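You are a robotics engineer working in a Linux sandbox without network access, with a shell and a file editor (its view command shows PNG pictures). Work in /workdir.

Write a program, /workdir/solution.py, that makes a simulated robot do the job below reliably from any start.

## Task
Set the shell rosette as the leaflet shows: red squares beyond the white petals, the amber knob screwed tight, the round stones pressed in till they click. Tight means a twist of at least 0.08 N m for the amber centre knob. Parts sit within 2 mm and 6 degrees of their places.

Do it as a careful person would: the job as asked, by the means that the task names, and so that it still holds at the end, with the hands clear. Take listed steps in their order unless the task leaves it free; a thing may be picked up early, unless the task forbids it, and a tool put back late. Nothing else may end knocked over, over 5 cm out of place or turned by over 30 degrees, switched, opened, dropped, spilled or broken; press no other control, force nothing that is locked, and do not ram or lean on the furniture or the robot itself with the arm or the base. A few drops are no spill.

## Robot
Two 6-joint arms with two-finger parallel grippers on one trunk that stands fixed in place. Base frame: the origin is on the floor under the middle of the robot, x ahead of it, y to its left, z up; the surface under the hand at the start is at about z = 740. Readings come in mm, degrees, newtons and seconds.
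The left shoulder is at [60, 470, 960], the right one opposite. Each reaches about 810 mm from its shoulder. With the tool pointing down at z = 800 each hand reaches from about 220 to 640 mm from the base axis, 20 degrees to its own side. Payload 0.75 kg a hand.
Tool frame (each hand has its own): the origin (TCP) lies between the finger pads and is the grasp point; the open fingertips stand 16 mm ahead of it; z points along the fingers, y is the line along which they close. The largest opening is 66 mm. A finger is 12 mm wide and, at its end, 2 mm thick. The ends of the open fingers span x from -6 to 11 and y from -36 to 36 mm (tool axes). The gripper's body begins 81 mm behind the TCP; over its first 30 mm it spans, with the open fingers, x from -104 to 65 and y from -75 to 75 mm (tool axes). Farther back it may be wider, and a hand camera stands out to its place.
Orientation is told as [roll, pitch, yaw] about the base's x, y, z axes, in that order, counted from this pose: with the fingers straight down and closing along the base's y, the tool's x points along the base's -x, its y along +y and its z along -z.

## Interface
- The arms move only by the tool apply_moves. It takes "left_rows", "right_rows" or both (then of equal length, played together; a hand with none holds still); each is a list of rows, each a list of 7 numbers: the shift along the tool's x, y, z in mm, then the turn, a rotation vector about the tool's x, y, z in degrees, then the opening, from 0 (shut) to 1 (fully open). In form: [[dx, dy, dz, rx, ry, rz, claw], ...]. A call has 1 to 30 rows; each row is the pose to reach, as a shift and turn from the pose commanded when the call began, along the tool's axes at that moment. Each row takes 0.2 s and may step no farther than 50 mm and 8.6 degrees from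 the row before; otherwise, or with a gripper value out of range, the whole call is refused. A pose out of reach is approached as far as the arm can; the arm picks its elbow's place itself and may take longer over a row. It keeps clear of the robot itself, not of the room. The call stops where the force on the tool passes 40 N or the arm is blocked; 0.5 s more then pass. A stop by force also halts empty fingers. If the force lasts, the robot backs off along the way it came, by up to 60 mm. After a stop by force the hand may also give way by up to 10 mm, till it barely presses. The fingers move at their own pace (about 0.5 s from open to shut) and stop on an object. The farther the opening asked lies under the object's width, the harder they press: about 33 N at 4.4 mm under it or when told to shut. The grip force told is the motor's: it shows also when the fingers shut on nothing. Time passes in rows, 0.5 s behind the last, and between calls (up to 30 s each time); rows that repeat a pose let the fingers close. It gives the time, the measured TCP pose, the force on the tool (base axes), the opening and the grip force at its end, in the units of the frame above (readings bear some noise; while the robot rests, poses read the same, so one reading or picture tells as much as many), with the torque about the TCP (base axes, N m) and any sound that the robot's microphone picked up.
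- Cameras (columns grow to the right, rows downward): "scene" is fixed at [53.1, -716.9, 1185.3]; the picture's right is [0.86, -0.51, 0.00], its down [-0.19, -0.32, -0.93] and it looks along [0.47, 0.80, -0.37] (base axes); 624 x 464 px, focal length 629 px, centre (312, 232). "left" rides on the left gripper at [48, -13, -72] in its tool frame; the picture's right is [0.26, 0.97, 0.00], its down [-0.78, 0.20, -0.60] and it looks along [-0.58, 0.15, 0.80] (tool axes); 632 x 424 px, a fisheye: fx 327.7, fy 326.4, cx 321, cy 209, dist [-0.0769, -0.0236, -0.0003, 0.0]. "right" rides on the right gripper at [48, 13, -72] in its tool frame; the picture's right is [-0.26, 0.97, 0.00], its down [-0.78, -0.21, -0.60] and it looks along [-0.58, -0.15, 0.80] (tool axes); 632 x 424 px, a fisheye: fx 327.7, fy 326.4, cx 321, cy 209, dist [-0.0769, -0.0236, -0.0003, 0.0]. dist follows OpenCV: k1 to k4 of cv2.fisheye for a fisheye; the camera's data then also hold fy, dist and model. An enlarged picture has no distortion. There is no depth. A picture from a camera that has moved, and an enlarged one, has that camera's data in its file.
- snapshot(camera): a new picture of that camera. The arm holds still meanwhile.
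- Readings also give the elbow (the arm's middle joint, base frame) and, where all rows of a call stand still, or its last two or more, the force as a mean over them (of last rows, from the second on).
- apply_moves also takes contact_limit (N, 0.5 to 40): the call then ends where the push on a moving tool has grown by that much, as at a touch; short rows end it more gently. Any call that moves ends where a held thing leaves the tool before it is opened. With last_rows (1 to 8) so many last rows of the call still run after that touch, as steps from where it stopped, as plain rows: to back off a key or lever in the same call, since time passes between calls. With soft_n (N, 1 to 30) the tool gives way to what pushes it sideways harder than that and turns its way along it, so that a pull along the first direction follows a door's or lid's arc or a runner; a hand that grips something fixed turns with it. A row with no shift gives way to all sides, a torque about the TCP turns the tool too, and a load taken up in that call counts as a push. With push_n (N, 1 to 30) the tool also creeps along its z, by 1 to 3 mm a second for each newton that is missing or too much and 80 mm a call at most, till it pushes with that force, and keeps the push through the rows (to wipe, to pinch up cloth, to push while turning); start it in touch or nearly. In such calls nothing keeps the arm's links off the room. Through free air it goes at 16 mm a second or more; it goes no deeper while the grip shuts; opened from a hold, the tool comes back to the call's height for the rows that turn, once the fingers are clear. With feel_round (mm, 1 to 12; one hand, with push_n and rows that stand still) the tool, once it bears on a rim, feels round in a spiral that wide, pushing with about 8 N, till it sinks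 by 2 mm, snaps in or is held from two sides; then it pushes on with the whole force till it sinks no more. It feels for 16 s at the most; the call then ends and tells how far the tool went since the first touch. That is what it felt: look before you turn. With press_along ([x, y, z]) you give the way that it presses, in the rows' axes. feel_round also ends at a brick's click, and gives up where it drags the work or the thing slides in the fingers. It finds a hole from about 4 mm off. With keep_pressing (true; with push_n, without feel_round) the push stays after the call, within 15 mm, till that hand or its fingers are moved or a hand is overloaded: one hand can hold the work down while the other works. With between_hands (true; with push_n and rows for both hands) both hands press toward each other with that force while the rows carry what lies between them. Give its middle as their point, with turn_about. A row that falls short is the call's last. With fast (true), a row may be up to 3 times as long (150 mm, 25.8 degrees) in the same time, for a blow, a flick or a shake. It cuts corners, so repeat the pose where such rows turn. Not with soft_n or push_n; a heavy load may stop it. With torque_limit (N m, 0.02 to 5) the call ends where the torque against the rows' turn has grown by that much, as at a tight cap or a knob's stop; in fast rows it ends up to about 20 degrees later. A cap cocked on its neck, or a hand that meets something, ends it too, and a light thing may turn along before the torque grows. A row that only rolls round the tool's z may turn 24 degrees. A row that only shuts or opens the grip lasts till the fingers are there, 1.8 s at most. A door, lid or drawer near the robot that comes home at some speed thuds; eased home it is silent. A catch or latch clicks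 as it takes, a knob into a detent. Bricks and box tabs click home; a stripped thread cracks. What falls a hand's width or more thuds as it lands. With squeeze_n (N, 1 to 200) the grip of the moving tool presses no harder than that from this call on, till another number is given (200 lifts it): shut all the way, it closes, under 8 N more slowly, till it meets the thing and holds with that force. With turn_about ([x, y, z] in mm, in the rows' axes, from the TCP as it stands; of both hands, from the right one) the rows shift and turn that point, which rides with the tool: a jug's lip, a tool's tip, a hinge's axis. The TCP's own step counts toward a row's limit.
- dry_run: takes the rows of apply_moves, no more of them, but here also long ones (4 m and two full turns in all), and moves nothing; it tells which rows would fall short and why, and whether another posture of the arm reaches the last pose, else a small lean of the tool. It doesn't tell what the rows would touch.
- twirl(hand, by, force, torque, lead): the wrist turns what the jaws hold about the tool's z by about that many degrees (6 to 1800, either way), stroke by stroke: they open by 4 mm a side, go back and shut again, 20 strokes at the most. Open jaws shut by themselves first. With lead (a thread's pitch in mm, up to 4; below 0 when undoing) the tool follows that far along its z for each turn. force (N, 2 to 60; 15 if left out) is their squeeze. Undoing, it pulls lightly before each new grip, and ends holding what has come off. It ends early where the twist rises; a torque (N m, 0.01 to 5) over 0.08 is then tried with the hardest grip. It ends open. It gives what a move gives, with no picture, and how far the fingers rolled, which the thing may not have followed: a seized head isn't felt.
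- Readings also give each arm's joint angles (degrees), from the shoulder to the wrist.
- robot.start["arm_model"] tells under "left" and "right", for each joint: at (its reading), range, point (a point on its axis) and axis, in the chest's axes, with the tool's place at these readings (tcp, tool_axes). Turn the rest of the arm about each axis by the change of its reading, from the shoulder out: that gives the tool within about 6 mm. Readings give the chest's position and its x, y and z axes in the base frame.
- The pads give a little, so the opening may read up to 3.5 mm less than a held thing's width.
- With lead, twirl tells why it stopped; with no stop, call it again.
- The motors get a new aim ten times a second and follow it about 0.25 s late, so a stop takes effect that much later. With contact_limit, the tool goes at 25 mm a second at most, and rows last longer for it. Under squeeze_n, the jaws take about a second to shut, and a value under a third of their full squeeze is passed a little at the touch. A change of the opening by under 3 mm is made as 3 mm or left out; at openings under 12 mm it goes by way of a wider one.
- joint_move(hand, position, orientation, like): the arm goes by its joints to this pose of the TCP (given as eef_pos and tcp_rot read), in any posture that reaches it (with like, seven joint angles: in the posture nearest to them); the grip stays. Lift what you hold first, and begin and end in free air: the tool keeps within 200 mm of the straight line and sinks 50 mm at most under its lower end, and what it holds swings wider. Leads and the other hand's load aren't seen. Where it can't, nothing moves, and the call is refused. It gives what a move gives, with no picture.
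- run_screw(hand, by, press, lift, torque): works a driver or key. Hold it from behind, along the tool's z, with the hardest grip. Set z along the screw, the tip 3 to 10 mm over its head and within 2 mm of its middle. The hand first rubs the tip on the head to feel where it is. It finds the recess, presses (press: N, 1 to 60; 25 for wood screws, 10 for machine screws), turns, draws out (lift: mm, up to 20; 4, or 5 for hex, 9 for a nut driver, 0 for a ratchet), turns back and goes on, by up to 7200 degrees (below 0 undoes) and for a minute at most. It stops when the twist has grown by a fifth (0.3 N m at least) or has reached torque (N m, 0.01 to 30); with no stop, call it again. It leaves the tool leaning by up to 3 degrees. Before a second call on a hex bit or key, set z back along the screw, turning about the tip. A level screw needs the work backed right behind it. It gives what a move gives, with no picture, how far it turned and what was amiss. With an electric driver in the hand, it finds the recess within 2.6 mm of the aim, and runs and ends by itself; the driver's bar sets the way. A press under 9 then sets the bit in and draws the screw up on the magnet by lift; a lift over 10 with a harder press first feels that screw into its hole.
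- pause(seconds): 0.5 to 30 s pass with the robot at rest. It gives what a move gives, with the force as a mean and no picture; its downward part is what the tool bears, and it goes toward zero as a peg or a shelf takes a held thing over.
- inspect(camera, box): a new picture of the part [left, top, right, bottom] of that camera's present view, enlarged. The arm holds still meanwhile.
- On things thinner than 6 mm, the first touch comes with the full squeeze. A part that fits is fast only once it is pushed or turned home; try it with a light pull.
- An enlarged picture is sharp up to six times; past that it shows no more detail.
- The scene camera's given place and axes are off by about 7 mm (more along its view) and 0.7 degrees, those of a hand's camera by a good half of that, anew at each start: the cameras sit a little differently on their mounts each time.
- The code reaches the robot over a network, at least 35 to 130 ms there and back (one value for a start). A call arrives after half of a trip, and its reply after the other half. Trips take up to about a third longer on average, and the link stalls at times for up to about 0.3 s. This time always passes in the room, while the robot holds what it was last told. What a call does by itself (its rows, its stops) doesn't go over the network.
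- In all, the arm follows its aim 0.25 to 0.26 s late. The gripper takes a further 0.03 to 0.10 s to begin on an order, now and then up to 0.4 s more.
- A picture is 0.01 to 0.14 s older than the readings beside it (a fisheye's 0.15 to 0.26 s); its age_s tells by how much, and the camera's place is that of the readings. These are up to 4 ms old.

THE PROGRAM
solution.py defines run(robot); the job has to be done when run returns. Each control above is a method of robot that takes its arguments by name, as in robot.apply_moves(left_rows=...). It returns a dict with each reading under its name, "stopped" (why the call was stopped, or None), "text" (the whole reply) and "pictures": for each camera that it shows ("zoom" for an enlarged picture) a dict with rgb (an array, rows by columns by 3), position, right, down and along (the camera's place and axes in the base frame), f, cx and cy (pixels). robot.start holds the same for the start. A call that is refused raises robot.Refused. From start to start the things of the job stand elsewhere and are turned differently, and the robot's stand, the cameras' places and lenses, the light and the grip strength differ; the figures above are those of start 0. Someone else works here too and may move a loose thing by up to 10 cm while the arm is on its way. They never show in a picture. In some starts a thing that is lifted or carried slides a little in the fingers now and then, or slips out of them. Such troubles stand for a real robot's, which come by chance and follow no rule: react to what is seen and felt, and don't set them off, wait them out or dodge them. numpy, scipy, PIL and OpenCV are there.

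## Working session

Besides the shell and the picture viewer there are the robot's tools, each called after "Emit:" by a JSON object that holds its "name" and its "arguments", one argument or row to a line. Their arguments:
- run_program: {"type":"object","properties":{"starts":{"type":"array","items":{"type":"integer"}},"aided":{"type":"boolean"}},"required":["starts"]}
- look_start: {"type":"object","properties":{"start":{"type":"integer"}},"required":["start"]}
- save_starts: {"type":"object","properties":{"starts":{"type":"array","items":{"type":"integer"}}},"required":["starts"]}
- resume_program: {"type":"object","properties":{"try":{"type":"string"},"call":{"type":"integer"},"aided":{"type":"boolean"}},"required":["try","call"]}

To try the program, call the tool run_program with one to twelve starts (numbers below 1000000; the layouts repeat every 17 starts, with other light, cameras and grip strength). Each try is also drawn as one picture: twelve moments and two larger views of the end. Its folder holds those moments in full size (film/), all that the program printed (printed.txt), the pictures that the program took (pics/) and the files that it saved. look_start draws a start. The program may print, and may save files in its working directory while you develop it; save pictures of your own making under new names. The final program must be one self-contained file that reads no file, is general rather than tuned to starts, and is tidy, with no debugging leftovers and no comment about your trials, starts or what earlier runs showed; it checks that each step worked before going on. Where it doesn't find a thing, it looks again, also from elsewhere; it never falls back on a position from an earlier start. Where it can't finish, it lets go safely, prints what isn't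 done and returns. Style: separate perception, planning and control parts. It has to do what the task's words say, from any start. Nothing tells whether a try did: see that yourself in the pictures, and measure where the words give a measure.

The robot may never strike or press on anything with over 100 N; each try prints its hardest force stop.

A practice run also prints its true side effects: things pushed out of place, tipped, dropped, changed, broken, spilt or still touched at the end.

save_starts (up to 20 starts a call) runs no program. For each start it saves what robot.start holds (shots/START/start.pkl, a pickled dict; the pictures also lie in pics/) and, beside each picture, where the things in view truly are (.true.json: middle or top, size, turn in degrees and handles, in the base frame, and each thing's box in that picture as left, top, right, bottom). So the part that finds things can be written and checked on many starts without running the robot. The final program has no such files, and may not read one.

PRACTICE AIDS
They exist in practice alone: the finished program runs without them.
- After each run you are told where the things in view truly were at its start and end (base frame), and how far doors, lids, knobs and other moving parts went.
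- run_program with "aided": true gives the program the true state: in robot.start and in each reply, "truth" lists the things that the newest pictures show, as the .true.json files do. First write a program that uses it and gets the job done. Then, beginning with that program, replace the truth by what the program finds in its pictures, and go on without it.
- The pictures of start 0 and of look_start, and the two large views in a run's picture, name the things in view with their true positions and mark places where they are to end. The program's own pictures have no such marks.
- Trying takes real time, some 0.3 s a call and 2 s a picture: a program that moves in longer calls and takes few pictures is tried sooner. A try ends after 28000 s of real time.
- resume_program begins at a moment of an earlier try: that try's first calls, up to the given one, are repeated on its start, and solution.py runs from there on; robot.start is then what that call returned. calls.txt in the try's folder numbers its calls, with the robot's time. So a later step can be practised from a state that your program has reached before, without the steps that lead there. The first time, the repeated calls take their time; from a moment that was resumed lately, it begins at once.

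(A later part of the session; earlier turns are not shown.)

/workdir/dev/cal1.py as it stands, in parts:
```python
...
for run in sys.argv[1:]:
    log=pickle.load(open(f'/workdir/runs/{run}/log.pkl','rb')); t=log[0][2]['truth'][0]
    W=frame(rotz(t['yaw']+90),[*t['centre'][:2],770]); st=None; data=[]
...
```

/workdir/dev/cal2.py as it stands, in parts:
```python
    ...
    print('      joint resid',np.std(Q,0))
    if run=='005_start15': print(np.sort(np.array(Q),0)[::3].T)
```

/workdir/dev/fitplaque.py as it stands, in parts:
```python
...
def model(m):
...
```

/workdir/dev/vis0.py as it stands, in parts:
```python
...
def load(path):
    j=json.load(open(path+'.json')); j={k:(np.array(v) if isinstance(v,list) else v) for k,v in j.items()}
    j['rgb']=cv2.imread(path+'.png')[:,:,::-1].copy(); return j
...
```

View /workdir/tmp/a.png

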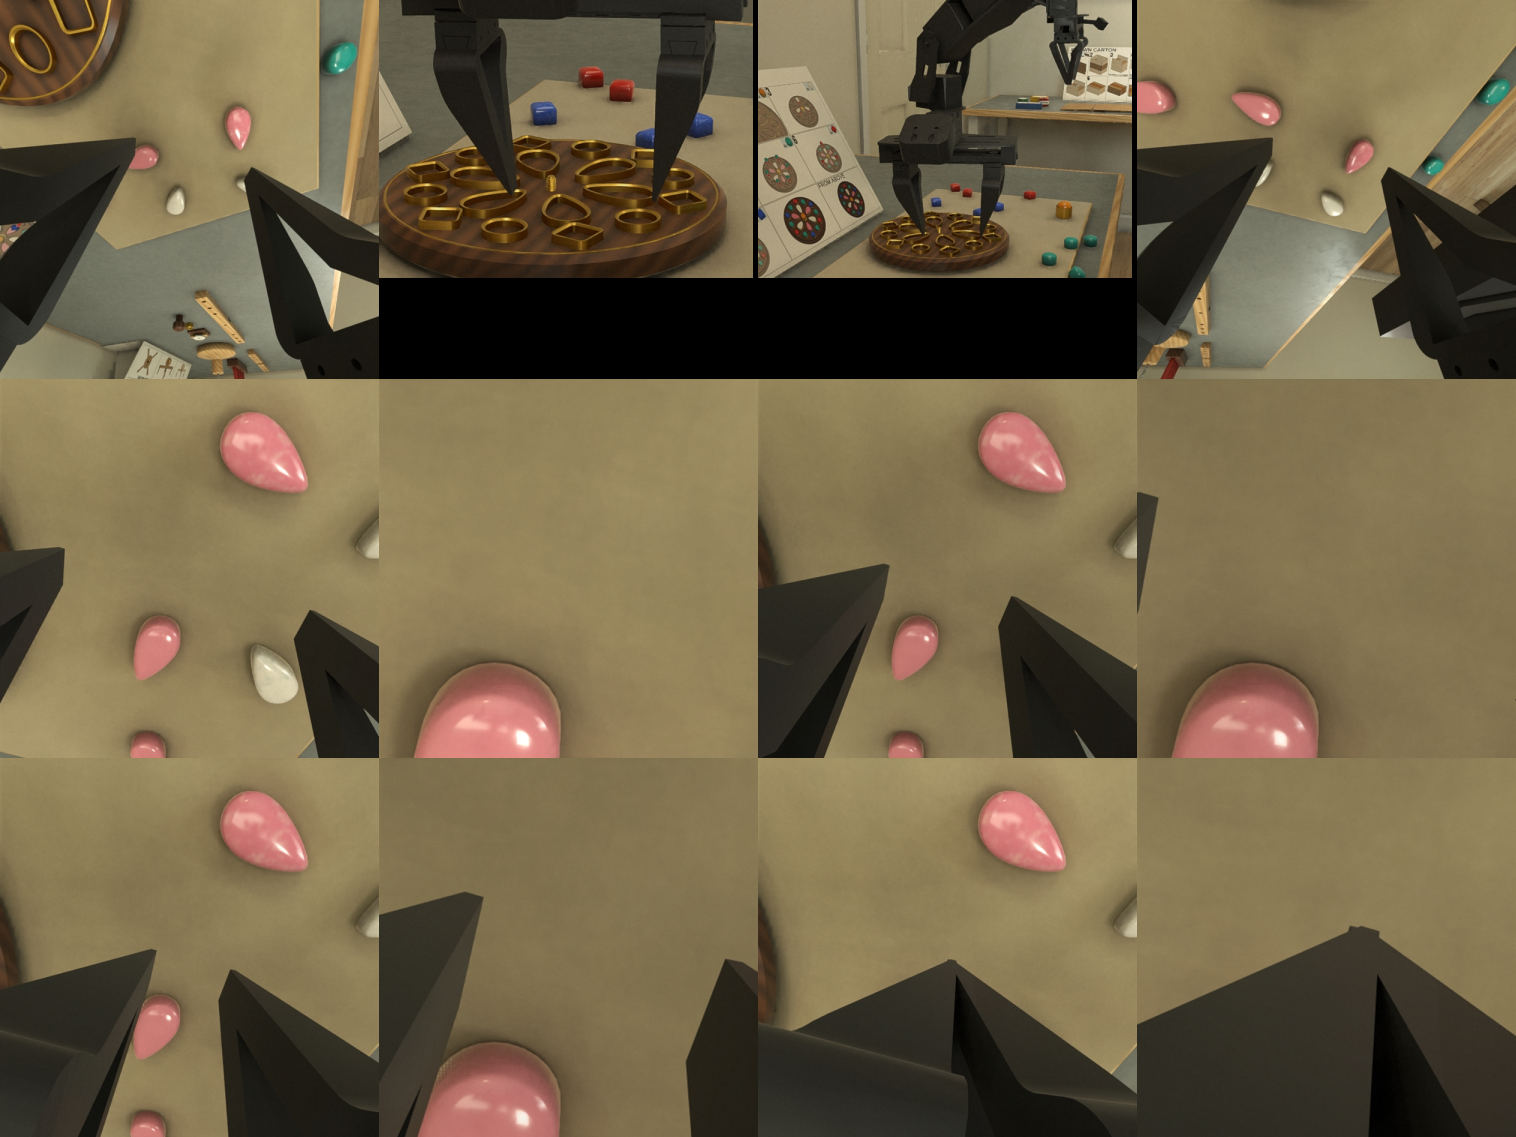

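```bash
mkdir -p /workdir/src; cd /workdir; cat > src/a_geometry.py <<'E'
"""Sets the shell rosette: knob, petals, round stones and squares, in the leaflet's order.

Lengths are in mm and angles in degrees; poses are 4 x 4 matrices in the base frame.
"""
import itertools

import cv2
import numpy as np
from scipy import ndimage, optimize

# ======================================================================================
# Geometry
# ======================================================================================

EX, EY, EZ = np.eye(3)
DOWN = np.diag([-1.0, 1.0, -1.0])


def rot(vector):
    """Rotation matrix of a rotation vector."""
    return cv2.Rodrigues(np.radians(np.asarray(vector, float)))[0]


def rotvec(matrix):
    return np.degrees(cv2.Rodrigues(np.ascontiguousarray(matrix[:3, :3]))[0].ravel())


def about(axis, angle):
    """Rotation matrices about the coordinate axis 0, 1 or 2, for one angle or many."""
    angle = np.radians(angle)
    i, j = (axis + 1) % 3, (axis + 2) % 3
    matrix = np.zeros(np.shape(angle) + (3, 3))
    matrix[..., axis, axis] = 1
    matrix[..., i, i] = matrix[..., j, j] = np.cos(angle)
    matrix[..., j, i] = np.sin(angle)
    matrix[..., i, j] = -matrix[..., j, i]
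    return matrix


def frame(rotation=np.eye(3), place=(0, 0, 0)):
    shape = np.broadcast_shapes(np.shape(rotation)[:-2], np.shape(place)[:-1])
    pose = np.zeros(shape + (4, 4))
    pose[..., :3, :3], pose[..., :3, 3], pose[..., 3, 3] = rotation, place, 1
    return pose


def inv(pose):
    back = np.swapaxes(pose[..., :3, :3], -1, -2)
    return frame(back, -(back @ pose[..., :3, 3:])[..., 0])


def put(pose, points):
    return np.asarray(points) @ pose[:3, :3].T + pose[:3, 3]


def shifted(pose, shift):
    return frame(pose[..., :3, :3], pose[..., :3, 3] + shift)


def nudged(pose, change):
    """The pose shifted by change[:3] and turned about its own origin by change[3:]."""
    return frame(rot(change[3:6]) @ pose[:3, :3], pose[:3, 3] + change[:3])


def offset(pose, goal):
    """The change that nudges the pose to the goal."""
    return np.r_[goal[:3, 3] - pose[:3, 3], rotvec(goal[:3, :3] @ pose[:3, :3].T)]


def norm(vector):
    return np.linalg.norm(vector, axis=-1)


def unit(vector):
    return vector / (norm(vector)[..., None] + 1e-12)


def heading(vector):
    return np.degrees(np.arctan2(vector[..., 1], vector[..., 0]))


def angle_between(a, b):
    return np.degrees(np.arccos(np.clip((unit(a) * unit(b)).sum(-1), -1, 1)))


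def wrapped(angle, period=360):
    return (angle + period / 2) % period - period / 2


def grid(*axes):
    """All combinations of the given values, one array for each axis."""
    return [values.ravel() for values in np.meshgrid(*axes, indexing="ij")]


class Kinematics:
    """Waist, shoulder, elbow, forearm roll, wrist pitch and wrist roll of one arm."""

    LOW = np.array([-170, -95, 8, -165, 12, -168.0])
    HIGH = np.array([170, 66, 165, 165, 121, 168.0])
    FLANGE = about(1, -90) @ DOWN

    def __init__(self, model, chest):
        points = np.array(model["point"]) + chest
        upper = points[3] - points[1]
        self.shoulder = points[1]
        self.upper, self.fore = norm(upper), norm(points[5] - points[3])
        self.hand = norm(np.array(model["tcp"]) + chest - points[5])
        self.crank = np.degrees(np.arctan2(norm(upper[:2]), upper[2])) - model["at"][1]

    def links(self, joints):
        """Elbow, wrist and the forearm's axes."""
        q = np.moveaxis(np.asarray(joints), -1, 0)
        waist = about(2, q[0])
        elbow = self.shoulder + self.upper * (waist @ about(1, q[1] + self.crank))[..., 2]
        forearm = waist @ about(1, q[1] + q[2] - 90)
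        return elbow, elbow + self.fore * forearm[..., 0], forearm

    def pose(self, joints):
        q = np.moveaxis(np.asarray(joints), -1, 0)
        _, wrist, forearm = self.links(joints)
        axes = forearm @ about(0, q[3]) @ about(1, q[4]) @ about(0, q[5]) @ self.FLANGE
        return frame(axes, wrist + self.hand * axes[..., 2])

    def joints(self, pose):
        wrist = pose[..., :3, 3] - self.hand * pose[..., :3, 2] - self.shoulder
        span = np.clip(norm(wrist), 60, self.upper + self.fore - 0.01)
        slope = np.arctan2(norm(wrist[..., :2]), wrist[..., 2])
        lift, drop = (np.arccos((a * a + span * span - b * b) / (2 * a * span))
                      for a, b in ((self.upper, self.fore), (self.fore, self.upper)))
        waist, shoulder = heading(wrist), np.degrees(slope - lift) - self.crank
        pitch = np.degrees(slope + drop)
        forearm = about(2, waist) @ about(1, pitch - 90)
        m = np.swapaxes(forearm, -1, -2) @ pose[..., :3, :3] @ self.FLANGE.T
        hand = np.degrees([np.arctan2(m[..., 1, 0], -m[..., 2, 0]),
                           np.arccos(np.clip(m[..., 0, 0], -1, 1)),
                           np.arctan2(m[..., 0, 1], m[..., 0, 2])])
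        return np.stack([waist, shoulder, pitch - shoulder, *hand], -1)

    def slack(self, joints):
        """How far the joints are from their nearest limit; negative when out of reach."""
        room = np.minimum(joints - self.LOW, self.HIGH - joints).min(-1)
        return np.minimum(room, joints[..., 2] - self.crank - 16)
E
cat > tmp/t.py <<'E'
import sys,pickle,time; sys.path.insert(0,'/workdir/src')
from a_geometry import *
s=pickle.load(open('/workdir/shots/5/start.pkl','rb'))
for h in ('left','right'):
    K=Kinematics(s['arm_model'][h],np.array(s['chest position']))
    r=s[h+'_tcp_rot']; T=frame(about(2,r[2])@about(1,r[1])@about(0,r[0])@DOWN,s[h+'_eef_pos'])
    print(K.joints(T),s[h+'_joint angles'],K.crank,K.upper,K.fore,K.hand,K.shoulder)
    print(np.abs(K.pose(K.joints(T))-T).max())
    for r in (560,580,590,595,600,603): print(r,K.joints(frame(DOWN,K.shoulder+[r,0,-190])).round(1))
t=time.time(); 
for i in range(1000): K.joints(T)
print(time.time()-t)
for i in range(17):
    s=pickle.load(open(f'/workdir/shots/{i}/start.pkl','rb')); import json,glob
    t=json.load(open(glob.glob(f'/workdir/shots/{i}/pics/*scene.true.json')[0]))['things']
    print(i,s['chest position'],np.round(s['chest axes'],3)[0],t[0]['centre'],t[0]['yaw'],t[0]['foot_top_z'],np.round(s['pictures']['scene']['position']))
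E
python3 tmp/t.py
```

```text
[-4.01172255e+01  5.74695297e+00  9.12885524e+01 -7.99419818e-02
  8.36812163e+01 -4.00058357e+01] [40.1, 5.7, 0.0, 91.3, 0.1, 83.7, 40.0] 11.233312271581013 305.87703411665274 299.981032733738 199.7152723253783 [ 59.9 470.1 960. ]
5.684341886080802e-14
560 [ 0.  55.6 56.1  0.  68.3  0. ]
580 [ 0.  61.2 44.8  0.  74.   0. ]
590 [ 0.  64.8 37.4  0.  77.7  0. ]
595 [ 0.  67.1 32.9  0.  80.   0. ]
600 [ 0.  70.  27.1  0.  82.9  0. ]
603 [ 0.  72.4 22.2  0.  85.4  0. ]
[ 5.16375599e+01  1.56979390e+01  8.14838236e+01 -5.91288825e-02
  8.35369496e+01  5.16424897e+01] [51.6, 15.7, 0.0, 81.5, 0.0, 83.6, 51.5] 11.229940102802903 305.86802709665494 299.9931665888408 199.7164239615761 [  59.9 -469.9  960. ]
1.1368683772161603e-13
560 [ 0.  55.6 56.1  0.  68.3  0. ]
580 [ 0.  61.2 44.8  0.  74.   0. ]
590 [ 0.  64.8 37.4  0.  77.7  0. ]
595 [ 0.  67.1 32.9  0.  80.   0. ]
600 [ 0.  70.  27.1  0.  82.9  0. ]
603 [ 0.  72.4 22.2  0.  85.4  0. ]
0.040799617767333984
0 [0.2, -0.1, 960.0] [1. 0. 0.] [480.0, 35.0, 764.0] -91.0 [750.0, 779.0] [  53. -717. 1185.]
1 [0.1, -0.1, 960.0] [1. 0. 0.] [530.0, -23.0, 764.0] -90.0 [750.0, 779.0] [ 226. -798. 1113.]
2 [0.1, -0.1, 960.0] [1. 0. 0.] [556.0, -1.0, 764.0] -96.0 [750.0, 779.0] [  113. -1062.  1142.]
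3 [0.0, -0.0, 960.0] [1. 0. 0.] [556.0, 55.0, 764.0] 179.0 [750.0, 779.0] [ 102.  796. 1178.]
4 [-0.2, 0.2, 959.9] [1. 0. 0.] [483.0, 20.0, 764.0] -17.0 [750.0, 779.0] [ 314.  829. 1210.]
5 [-0.1, 0.1, 960.0] [1. 0. 0.] [480.0, 127.0, 764.0] -90.0 [750.0, 779.0] [ 196.  882. 1064.]
6 [0.0, -0.0, 960.0] [1. 0. 0.] [480.0, 127.0, 764.0] -90.0 [750.0, 779.0] [ 208. -653. 1103.]
7 [-0.0, 0.0, 960.2] [1. 0. 0.] [537.0, 50.0, 764.0] -87.0 [750.0, 779.0] [ 219. -685. 1236.]
8 [-0.1, 0.1, 960.1] [1. 0. 0.] [526.0, 67.0, 764.0] -85.0 [750.0, 779.0] [  271. -1060.  1199.]
9 [-0.1, -0.1, 960.0] [1. 0. 0.] [487.0, 22.0, 764.0] -89.0 [750.0, 779.0] [ 267.  845. 1222.]
10 [-0.1, -0.0, 959.8] [1. 0. 0.] [480.0, 77.0, 764.0] -90.0 [750.0, 779.0] [ 256.  896. 1116.]
11 [0.2, -0.0, 959.9] [1. 0. 0.] [491.0, 80.0, 764.0] -6.0 [750.0, 779.0] [ 159.  853. 1242.]
12 [0.1, -0.2, 960.1] [1. 0. 0.] [580.0, -23.0, 764.0] -90.0 [750.0, 779.0] [ 205. -770. 1085.]
13 [-0.1, -0.1, 959.9] [1. 0. 0.] [480.0, 27.0, 764.0] -90.0 [750.0, 779.0] [ 234. -690. 1194.]
14 [-0.1, -0.2, 960.0] [1. 0. 0.] [530.0, 77.0, 764.0] -90.0 [750.0, 779.0] [ 113. -717. 1062.]
15 [-0.2, 0.0, 960.0] [1. 0. 0.] [500.0, -41.0, 764.0] -92.0 [750.0, 779.0] [ 316.  745. 1231.]
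16 [-0.0, 0.1, 959.9] [1. 0. 0.] [531.0, -8.0, 764.0] -90.0 [750.0, 779.0] [ 470.  780. 1073.]
```

```bash
cd /workdir; cat > tmp/t.py <<'E'
import sys,pickle,time; sys.path.insert(0,'/workdir/src')
from a_geometry import *
np.set_printoptions(precision=3,suppress=True,linewidth=170)
log=pickle.load(open('runs/005_start10/log.pkl','rb'))
M={'left':[],'right':[]}
for k,(n,kw,r) in enumerate(log):
    if 'left_eef_pos' in r: st=r
    if n=='inspect':
        h=kw['camera']; p=r['pictures']['zoom']; e=st[h+'_tcp_rot']
        T=frame(about(2,e[2])@about(1,e[1])@about(0,e[0])@DOWN,st[h+'_eef_pos'])
        C=frame(np.array([p['right'],p['down'],p['along']]).T,p['position']); M[h].append(inv(T)@C)
print({k:v for k,v in p.items() if k!='rgb'})
print({k:v for k,v in log[0][2]['pictures']['left'].items() if k!='rgb'})
for h in M:
    D=np.array([offset(M[h][0],m) for m in M[h]]); print(h,D.mean(0),D.std(0)); print(np.mean(M[h],0))
for i in (0,3,7,12):
  s=pickle.load(open(f'/workdir/shots/{i}/start.pkl','rb'))
  for h in M:
    p=s['pictures'][h]; e=s[h+'_tcp_rot'];T=frame(about(2,e[2])@about(1,e[1])@about(0,e[0])@DOWN,s[h+'_eef_pos'])
    C=frame(np.array([p['right'],p['down'],p['along']]).T,p['position']); print(i,h,offset(np.mean(M[h],0),inv(T)@C),p['f'],p['fy'],p['cx'],p['cy'],p['dist'])
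E
python3 tmp/t.py; python3 dev/cal2.py | grep -A1 " off \["
```

```text
{'position': array([201.2,  -0.8, 921.9]), 'right': array([0.078, 0.978, 0.193]), 'down': array([ 0.344, -0.208,  0.916]), 'along': array([ 0.936, -0.005, -0.353]), 'f': 673.1, 'cx': 104.4, 'cy': 458.6, 'age_s': 0.222}
{'position': array([ 321.2,  182.4, 1111.6]), 'right': array([-0.256,  0.967,  0.011]), 'down': array([0.782, 0.201, 0.59 ]), 'along': array([ 0.568,  0.159, -0.808]), 'f': 327.7, 'cx': 321.0, 'cy': 209.0, 'fy': 326.4, 'dist': array([-0.077, -0.024, -0.   ,  0.   ]), 'model': 'fisheye', 'age_s': 0.183}
left [ 0.544  0.232 -0.405 -0.055 -0.003  0.033] [0.801 0.805 0.496 0.047 0.057 0.037]
[[  0.257  -0.776  -0.576  47.628]
 [  0.966   0.207   0.153 -13.869]
 [  0.     -0.596   0.803 -72.253]
 [  0.      0.      0.      1.   ]]
right [ 0.227  0.03  -0.095 -0.015 -0.039 -0.006] [0.171 0.211 0.146 0.053 0.048 0.036]
[[ -0.255  -0.777  -0.576  48.343]
 [  0.967  -0.205  -0.152  12.825]
 [ -0.     -0.596   0.803 -72.748]
 [  0.      0.      0.      1.   ]]
0 left [ 2.157  1.616 -0.411 -0.017 -0.121  0.121] 327.7 326.4 321.0 209.0 [-0.077 -0.024 -0.     0.   ]
0 right [ 0.196  0.678  0.081  0.1   -0.123  0.108] 327.7 326.4 321.0 209.0 [-0.077 -0.024 -0.     0.   ]
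3 left [ 0.332 -0.183 -0.092 -0.031 -0.128  0.032] 327.7 326.4 321.0 209.0 [-0.077 -0.024 -0.     0.   ]
3 right [ 0.364 -0.258  0.174 -0.03  -0.175 -0.003] 327.7 326.4 321.0 209.0 [-0.077 -0.024 -0.     0.   ]
7 left [-0.419  0.959 -0.682 -0.049  0.014  0.02 ] 327.7 326.4 321.0 209.0 [-0.077 -0.024 -0.     0.   ]
7 right [ 0.018 -0.263  0.295 -0.02   0.03   0.03 ] 327.7 326.4 321.0 209.0 [-0.077 -0.024 -0.     0.   ]
12 left [-0.993  0.746 -0.104 -0.037 -0.186  0.091] 327.7 326.4 321.0 209.0 [-0.077 -0.024 -0.     0.   ]
12 right [-0.159 -0.248  0.193  0.048 -0.178  0.088] 327.7 326.4 321.0 209.0 [-0.077 -0.024 -0.     0.   ]
   off [ 0.51  0.13  0.29 -0.66  0.3  -0.53 -2.15 -1.86 -3.47 -0.08 -0.04  0.01 -0.    0.    0.    0.   -0.    6.18  0.95 -1.83] 
      rms [0.39 0.46 0.38 0.06 0.06 0.06]
--
   off [ 1.71  0.3  -0.2  -5.67 -0.43  2.03  0.31 -0.76 14.93 -0.16 -0.12 -0.07 -0.   -0.    0.    0.   -0.   -3.12  3.61 -3.26] 
      rms [0.35 0.37 0.29 0.06 0.08 0.04]
--
   off [ 0.05  0.29 -0.06 -0.74  0.36  0.58  3.04  1.81  1.54 -0.48 -0.07 -0.11 -0.    0.    0.    0.   -0.    0.42  0.3  -2.35] 
      rms [0.36 0.31 0.37 0.04 0.06 0.05]
--
   off [ 1.15  0.38 -0.08 -3.68 -0.37  1.05  2.44 -1.78  0.19 -0.75  0.05  0.02 -0.   -0.    0.    0.   -0.   -0.54  2.2  -3.4 ] 
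      rms [0.38 0.32 0.85 0.09 0.07 0.05]
--
   off [ 0.63  0.1   0.2  -2.11 -0.64  1.5   1.52 -3.08 -4.88  0.06  0.08  0.01 -0.   -0.    0.    0.   -0.   -1.87 -0.4  -2.56] 
      rms [0.23 0.27 0.27 0.07 0.08 0.04]
--
   off [ 0.74  0.26 -0.35 -1.46 -0.14  0.65 -2.95 -2.69  0.56 -0.38  0.04  0.08 -0.   -0.    0.    0.   -0.   -0.45 -1.17 -4.63] 
      rms [0.22 0.26 0.15 0.06 0.06 0.04]
--
   off [-1.26  0.22  0.15  3.24  0.45  3.62 -0.77 -2.33  5.52 -0.58 -0.06 -0.06 -0.   -0.   -0.   -0.    0.    0.13  0.24 -0.49] 
      rms [0.25 0.17 0.37 0.08 0.08 0.02]
numpy/_core/fromnumeric.py:3860: RuntimeWarning: Mean of empty slice.
  return _methods._mean(a, axis=axis, dtype=dtype,
numpy/_core/_methods.py:144: RuntimeWarning: invalid value encountered in scalar divide
  ret = ret.dtype.type(ret / rcount)
numpy/_core/_methods.py:222: RuntimeWarning: Degrees of freedom <= 0 for slice
  ret = _var(a, axis=axis, dtype=dtype, out=out, ddof=ddof,
numpy/_core/_methods.py:180: RuntimeWarning: invalid value encountered in divide
  arrmean = um.true_divide(arrmean, div, out=arrmean,
numpy/_core/_methods.py:214: RuntimeWarning: invalid value encountered in scalar divide
  ret = ret.dtype.type(ret / rcount)
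Traceback (most recent call last):
  File "/workdir/dev/cal2.py", line 32, in <module>
    r=least_squares(lambda x:np.r_[np.concatenate([err(x,d)*[1,1,1,4,4,4] for d in D]),x/sig],np.zeros(20),loss='soft_l1')
  File "/workdir/dev/cal2.py", line 32, in <lambda>
    r=least_squares(lambda x:np.r_[np.concatenate([err(x,d)*[1,1,1,4,4,4] for d in D]),x/sig],np.zeros(20),loss='soft_l1')
                                   ~~~~~~~~~~~~~~^^^^^^^^^^^^^^^^^^^^^^^^^^^^^^^^^^^^^
ValueError: need at least one array to concatenate
```

```bash
cd /workdir; cat > tmp/t.py <<'E'
import sys,pickle,time; sys.path.insert(0,'/workdir/src')
from a_geometry import *
np.set_printoptions(precision=2,suppress=True,linewidth=170)
for run in ('005_start10','005_start0','005_start15'):
  log=pickle.load(open(f'runs/{run}/log.pkl','rb'))
  M={'left':[],'right':[]}
  for k,(n,kw,r) in enumerate(log):
    if 'left_eef_pos' in r: st=r
    if n=='inspect':
        h=kw['camera']; p=r['pictures']['zoom']; e=st[h+'_tcp_rot']
        T=frame(about(2,e[2])@about(1,e[1])@about(0,e[0])@DOWN,st[h+'_eef_pos'])
        C=frame(np.array([p['right'],p['down'],p['along']]).T,p['position']); M[h].append((T,C,log[k-1][0]))
  for h in M:
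    m=np.median([inv(T)@C for T,C,_ in M[h]],0); u,_,vt=np.linalg.svd(m[:3,:3]); m[:3,:3]=u@vt
    D=np.array([offset(T,C@inv(m)) for T,C,_ in M[h]]); print(run,h,D.std(0),m[:3,3])
    if run=='005_start10' and h=='left':
        for d,(T,C,n) in list(zip(D,M[h]))[:16]: print(d,n)
print(repr(p['right']),p['right'][0])
E
python3 tmp/t.py
```

```text
005_start10 left [1.07 0.53 0.25 0.06 0.04 0.04] [ 47.34 -14.2  -72.28]
[ 0.39 -0.17 -0.27 -0.05  0.02  0.  ] apply_moves
[-1.55 -0.57 -0.26  0.01  0.09  0.01] apply_moves
[ 1.06 -0.62 -0.2  -0.03  0.02 -0.01] apply_moves
[ 1.26 -0.27 -0.22 -0.09 -0.03 -0.02] apply_moves
[-0.07 -0.08 -0.15  0.02  0.03 -0.01] apply_moves
[ 1.09 -0.61 -0.47 -0.06 -0.01  0.05] apply_moves
[ 0.97 -0.33 -0.07 -0.04 -0.04  0.01] apply_moves
[-0.92 -0.31  0.28  0.01  0.   -0.08] apply_moves
[-0.79 -0.24  0.02  0.06  0.05 -0.04] apply_moves
[ 0.6  -0.06 -0.1  -0.   -0.05  0.07] apply_moves
[ 1.71 -0.71  0.02 -0.16  0.03  0.01] apply_moves
[ 0.22 -0.2  -0.13 -0.06  0.02  0.02] apply_moves
[-0.04  0.06 -0.11 -0.03  0.05  0.03] apply_moves
[-0.05 -0.2   0.09 -0.01  0.    0.01] apply_moves
[ 0.66  0.07  0.25 -0.08  0.03 -0.01] apply_moves
[ 1.2  -0.17 -0.29 -0.11 -0.02  0.04] apply_moves
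005_start10 right [0.19 0.2  0.16 0.05 0.04 0.03] [ 48.36  12.84 -72.72]
005_start0 left [0.49 0.59 0.24 0.05 0.05 0.03] [ 49.33 -12.98 -73.18]
005_start0 right [0.15 0.17 0.18 0.04 0.04 0.03] [ 48.1   12.93 -72.6 ]
005_start15 left [0.71 0.29 0.2  0.05 0.05 0.04] [ 47.36 -14.   -72.22]
005_start15 right [0.15 0.16 0.15 0.04 0.04 0.03] [ 48.34  12.77 -72.76]
array([ 0.37,  0.93, -0.07]) 0.3668
```

```bash
cd /workdir; cat > tmp/t.py <<'E'
import sys,pickle,time; sys.path.insert(0,'/workdir/src')
from a_geometry import *
np.set_printoptions(precision=2,suppress=True,linewidth=170)
for run in ('005_start10','005_start0','005_start15'):
  log=pickle.load(open(f'runs/{run}/log.pkl','rb'))
  M={'left':[],'right':[]}
  for k,(n,kw,r) in enumerate(log):
    if 'left_eef_pos' in r: st=r
    if n=='inspect':
        h=kw['camera']; p=r['pictures']['zoom']; e=st[h+'_tcp_rot']
        K=Kinematics(log[0][2]['arm_model'][h],np.array([0,0,960.]))
        T=frame(about(2,e[2])@about(1,e[1])@about(0,e[0])@DOWN,st[h+'_eef_pos'])
        q=np.array(st[h+'_joint angles'])[[0,1,3,4,5,6]]*([-1,1,1,-1,1,-1] if h=='left' else 1)
        C=frame(np.array([p['right'],p['down'],p['along']]).T,p['position']); M[h].append((T,C,K.pose(q),q,K,st))
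  for h in M:
    m=np.median([inv(x[2])@x[1] for x in M[h]],0); u,_,vt=np.linalg.svd(m[:3,:3]); m[:3,:3]=u@vt
    D=np.array([offset(x[2],x[1]@inv(m)) for x in M[h]]); print(run,h,'FK-cam',D.mean(0),D.std(0),m[:3,3])
    D=np.array([offset(x[2],x[0]) for x in M[h]]); print('     FK-eef',D.mean(0),D.std(0))
    D=np.array([x[4].joints(x[1]@inv(m))-x[3] for x in M[h]]); print('     q cam-q',D.mean(0),D.std(0).round(3)*100)
    D=np.array([x[4].links(x[4].joints(x[1]@inv(m)))[0]-x[5][h+'_elbow'] for x in M[h]]); print('     elbow',D.mean(0),D.std(0))
print(st['text'])
E
python3 tmp/t.py
```

```text
005_start10 left FK-cam [ 0.   -0.55  0.02 -0.03  0.03  0.  ] [1.12 0.58 0.37 0.06 0.05 0.05] [ 47.28 -14.26 -72.03]
     FK-eef [ 0.07 -0.11 -0.11 -0.04 -0.02  0.03] [0.22 0.24 0.32 0.04 0.06 0.05]
     q cam-q [-0.06  0.1  -0.16 -0.06  0.09 -0.03] [10.  14.3 21.9  6.6 11.9 11.2]
     elbow [ 0.25 -0.22 -0.21] [0.75 0.45 0.52]
005_start10 right FK-cam [-0.19 -0.12 -0.09 -0.03  0.04  0.  ] [0.33 0.27 0.38 0.06 0.05 0.04] [ 48.23  12.82 -72.64]
     FK-eef [ 0.06 -0.01 -0.07  0.01 -0.02 -0.04] [0.33 0.22 0.38 0.06 0.06 0.06]
     q cam-q [ 0.   -0.01  0.03  0.04  0.03 -0.03] [3.3 3.7 5.7 6.2 4.7 5.6]
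     elbow [-0.08 -0.03  0.12] [0.31 0.3  0.34]
005_start0 left FK-cam [-0.39  0.22  0.02 -0.02 -0.04  0.  ] [0.53 0.63 0.37 0.06 0.04 0.04] [ 49.39 -13.1  -73.01]
     FK-eef [ 0.05 -0.08 -0.11 -0.03 -0.01  0.02] [0.31 0.23 0.33 0.04 0.07 0.05]
     q cam-q [-0.03 -0.14  0.23  0.05 -0.15 -0.07] [ 8.9 11.2 20.5  8.8 12.8 11.4]
     elbow [-0.45  0.26  0.54] [0.51 0.47 0.7 ]
005_start0 right FK-cam [ 0.1   0.11  0.01 -0.   -0.03  0.  ] [0.29 0.25 0.37 0.07 0.05 0.04] [ 48.12  12.98 -72.62]
     FK-eef [ 0.11  0.03  0.08  0.03 -0.03 -0.04] [0.23 0.2  0.38 0.05 0.05 0.05]
     q cam-q [ 0.01  0.02 -0.04 -0.06 -0.    0.05] [3.  5.5 7.9 5.4 6.5 5.7]
     elbow [ 0.02  0.15 -0.06] [0.3  0.31 0.35]
005_start15 left FK-cam [ 0.02 -0.25  0.01 -0.02  0.01  0.  ] [0.63 0.41 0.31 0.06 0.05 0.05] [ 47.49 -14.02 -72.18]
     FK-eef [ 0.04  0.02  0.05 -0.04 -0.02  0.04] [0.27 0.26 0.27 0.05 0.04 0.05]
     q cam-q [-0.02  0.04 -0.07 -0.05  0.02  0.01] [ 6.   7.5 13.3 18.9  6.8 15.6]
     elbow [ 0.06 -0.14 -0.16] [0.45 0.4  0.42]
005_start15 right FK-cam [ 0.04 -0.08  0.03 -0.03 -0.   -0.01] [0.23 0.25 0.34 0.05 0.05 0.05] [ 48.31  12.86 -72.84]
     FK-eef [ 0.13 -0.01  0.15  0.02 -0.04 -0.05] [0.25 0.26 0.29 0.05 0.05 0.05]
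     q cam-q [-0.    0.   -0.01 -0.02  0.03  0.01] [3.  4.  5.5 4.2 4.7 4.8]
     elbow [-0.03  0.01 -0.01] [0.35 0.28 0.32]
time: 229.5
left_eef_pos: [254.7, 377.5, 999.8]
left_tcp_rot: [-0.3, 0.2, 0.1]
left_ft_force: [0.2, -0.5, -0.1]
left_mean force: [0.12, -0.14, -0.03]
left_moment: [0.01, 0.0, -0.01]
left_finger_gap: 66.1
left_grasp_force: 0.1
left_joint angles: [25.1, -26.2, 0.0, 126.9, 0.4, 79.4, 25.1]
left_elbow: [-11.1, 503.0, 1255.1]
right_eef_pos: [250.3, -376.9, 999.0]
right_tcp_rot: [0.3, 0.0, -0.1]
right_ft_force: [7.6, 4.5, 1.5]
right_mean force: [6.74, 4.01, 1.63]
right_moment: [0.08, -0.26, -0.04]
right_finger_gap: 66.1
right_grasp_force: 0.0
right_joint angles: [25.8, -27.0, 0.0, 127.7, 0.3, 79.2, 25.8]
right_elbow: [-14.9, -506.1, 1254.0]
right joints allow a turn about the tool's z of: [150.0, -200.0]
chest position: [-0.2, 0.0, 960.0]
chest axes: [[1.0, 0.0, 0.0], [0.0, 1.0, 0.0], [0.0, 0.0, 1.0]]
```

```bash
cd /workdir; cat > tmp/t.py <<'E'
import sys,pickle,time; sys.path.insert(0,'/workdir/src')
from a_geometry import *
np.set_printoptions(precision=2,suppress=True,linewidth=170)
out=pickle.load(open('/workdir/tmp/cal.pkl','rb'))
def mount(s): 
    u,_,vt=np.linalg.svd(np.array([[.2565*s,-.7765,-.576],[.9665,.206*s,.1528*s],[0,-.596,.803]])); return frame(u@vt,[48.2,-12.9*s,-72.6])
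for run in ('005_start10','005_start0','005_start15'):
  log=pickle.load(open(f'runs/{run}/log.pkl','rb'))
  for h in ('left','right'):
    K=Kinematics(log[0][2]['arm_model'][h],np.array([0,0,960.])); m=mount(1 if h=='left' else -1)
    D=[d for d in out[run][1] if d['h']==h]
    for d in D:
        st=log[d['k']-1][2]; e=st[h+'_tcp_rot']
        d['qr']=K.joints(frame(about(2,e[2])@about(1,e[1])@about(0,e[0])@DOWN,st[h+'_eef_pos'])); d['qc']=K.joints(d['T0']@inv(m))
    for key in ('qr','qc'):
        def err(x):
            P=nudged(np.eye(4),np.r_[x[12:15],0,0,0])
            return np.array([offset(K.pose(d[key]+x[:6])@m@nudged(np.eye(4),x[6:12]),P@d['T']) for d in D])
        sig=np.r_[[5]*6,[4]*3,[.5]*3,[1]*3]
        r=optimize.least_squares(lambda x:np.r_[(err(x)*[1,1,1,4,4,4]).ravel(),x/sig*.3],np.zeros(15),loss='soft_l1',f_scale=.5)
        print(run,h,key,r.x,'rms',err(r.x).std(0))
    if h=='left':
        E=np.array([offset(K.pose(d['qr']),K.pose(d['qc'])) for d in D])
        RP=[]
        for d in D:
            st=log[d['k']-1][2]; RP.append(np.array(st['right_eef_pos'])-st['left_eef_pos'])
        RP=np.array(RP); print('   along/perp to right hand',(E[:,:3]*unit(RP)).sum(1).std(),np.cross(E[:,:3],unit(RP)).std(0),norm(RP).mean())
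E
python3 tmp/t.py
```

```text
005_start10 left qr [-0.13  0.2   0.01  0.67  0.41 -0.66  2.87  2.61  1.   -0.52 -0.05 -0.09 -1.42  1.03  3.74] rms [0.28 0.2  0.35 0.05 0.07 0.05]
005_start10 left qc [-0.13  0.16  0.01  0.73  0.41 -0.65  2.82  2.95  0.84 -0.48 -0.04 -0.08 -1.14 -0.53  4.34] rms [0.27 0.2  0.37 0.04 0.06 0.04]
   along/perp to right hand 0.15984755334814477 [0.17 0.07 0.19] 558.9290002475468
005_start10 right qr [ 0.97  0.31 -0.06 -3.63 -0.29  0.8   2.33 -0.33 -0.64 -0.71  0.16  0.09  1.89 -3.38  5.5 ] rms [0.26 0.24 0.81 0.08 0.06 0.05]
005_start10 right qc [ 0.98  0.28 -0.07 -3.68 -0.3   0.9   2.32 -0.21 -0.7  -0.7   0.11  0.06  1.77 -3.45  6.02] rms [0.3  0.24 0.84 0.08 0.06 0.05]
005_start0 left qr [-0.67 -0.    0.32  0.67  0.33  0.45 -2.57 -1.01 -3.89 -0.16  0.01  0.05 -5.98 -2.66  3.74] rms [0.26 0.29 0.39 0.07 0.06 0.07]
005_start0 left qc [-0.69  0.02  0.35  0.65  0.34  0.39 -2.7  -0.87 -4.12 -0.08  0.02  0.06 -7.73 -1.97  3.67] rms [0.26 0.31 0.37 0.06 0.07 0.05]
   along/perp to right hand 0.21026256711177002 [0.16 0.1  0.16] 517.3265880832959
005_start0 right qr [ 1.32  0.12 -0.14 -5.71 -0.36  1.66 -0.55  0.59 14.06 -0.2  -0.04 -0.01  6.07 -6.83  5.88] rms [0.16 0.2  0.13 0.05 0.06 0.04]
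005_start0 right qc [ 1.38  0.18 -0.16 -5.66 -0.38  1.71 -0.26  0.65 14.03 -0.11 -0.03  0.    5.48 -5.99  5.73] rms [0.14 0.17 0.17 0.05 0.06 0.03]
005_start15 left qr [-0.5   0.06  0.13  2.06 -0.58 -1.29  1.54 -2.01 -5.36  0.07 -0.01 -0.05  3.08  2.47  4.45] rms [0.22 0.17 0.24 0.05 0.07 0.04]
005_start15 left qc [-0.5   0.02  0.18  2.12 -0.57 -1.38  1.65 -1.74 -5.55  0.12  0.04 -0.02  3.    1.35  4.77] rms [0.17 0.2  0.24 0.06 0.07 0.03]
   along/perp to right hand 0.14624182558417737 [0.2  0.06 0.22] 469.9697481520288
005_start15 right qr [ 0.71  0.25 -0.4  -1.47 -0.06  0.64 -3.08 -2.07  0.06 -0.4   0.01  0.07  0.78  1.05  5.58] rms [0.21 0.27 0.17 0.07 0.06 0.03]
005_start15 right qc [ 0.75  0.24 -0.44 -1.46 -0.06  0.64 -2.78 -2.01  0.19 -0.36  0.03  0.08  0.52  1.44  5.95] rms [0.19 0.25 0.16 0.06 0.06 0.02]
```

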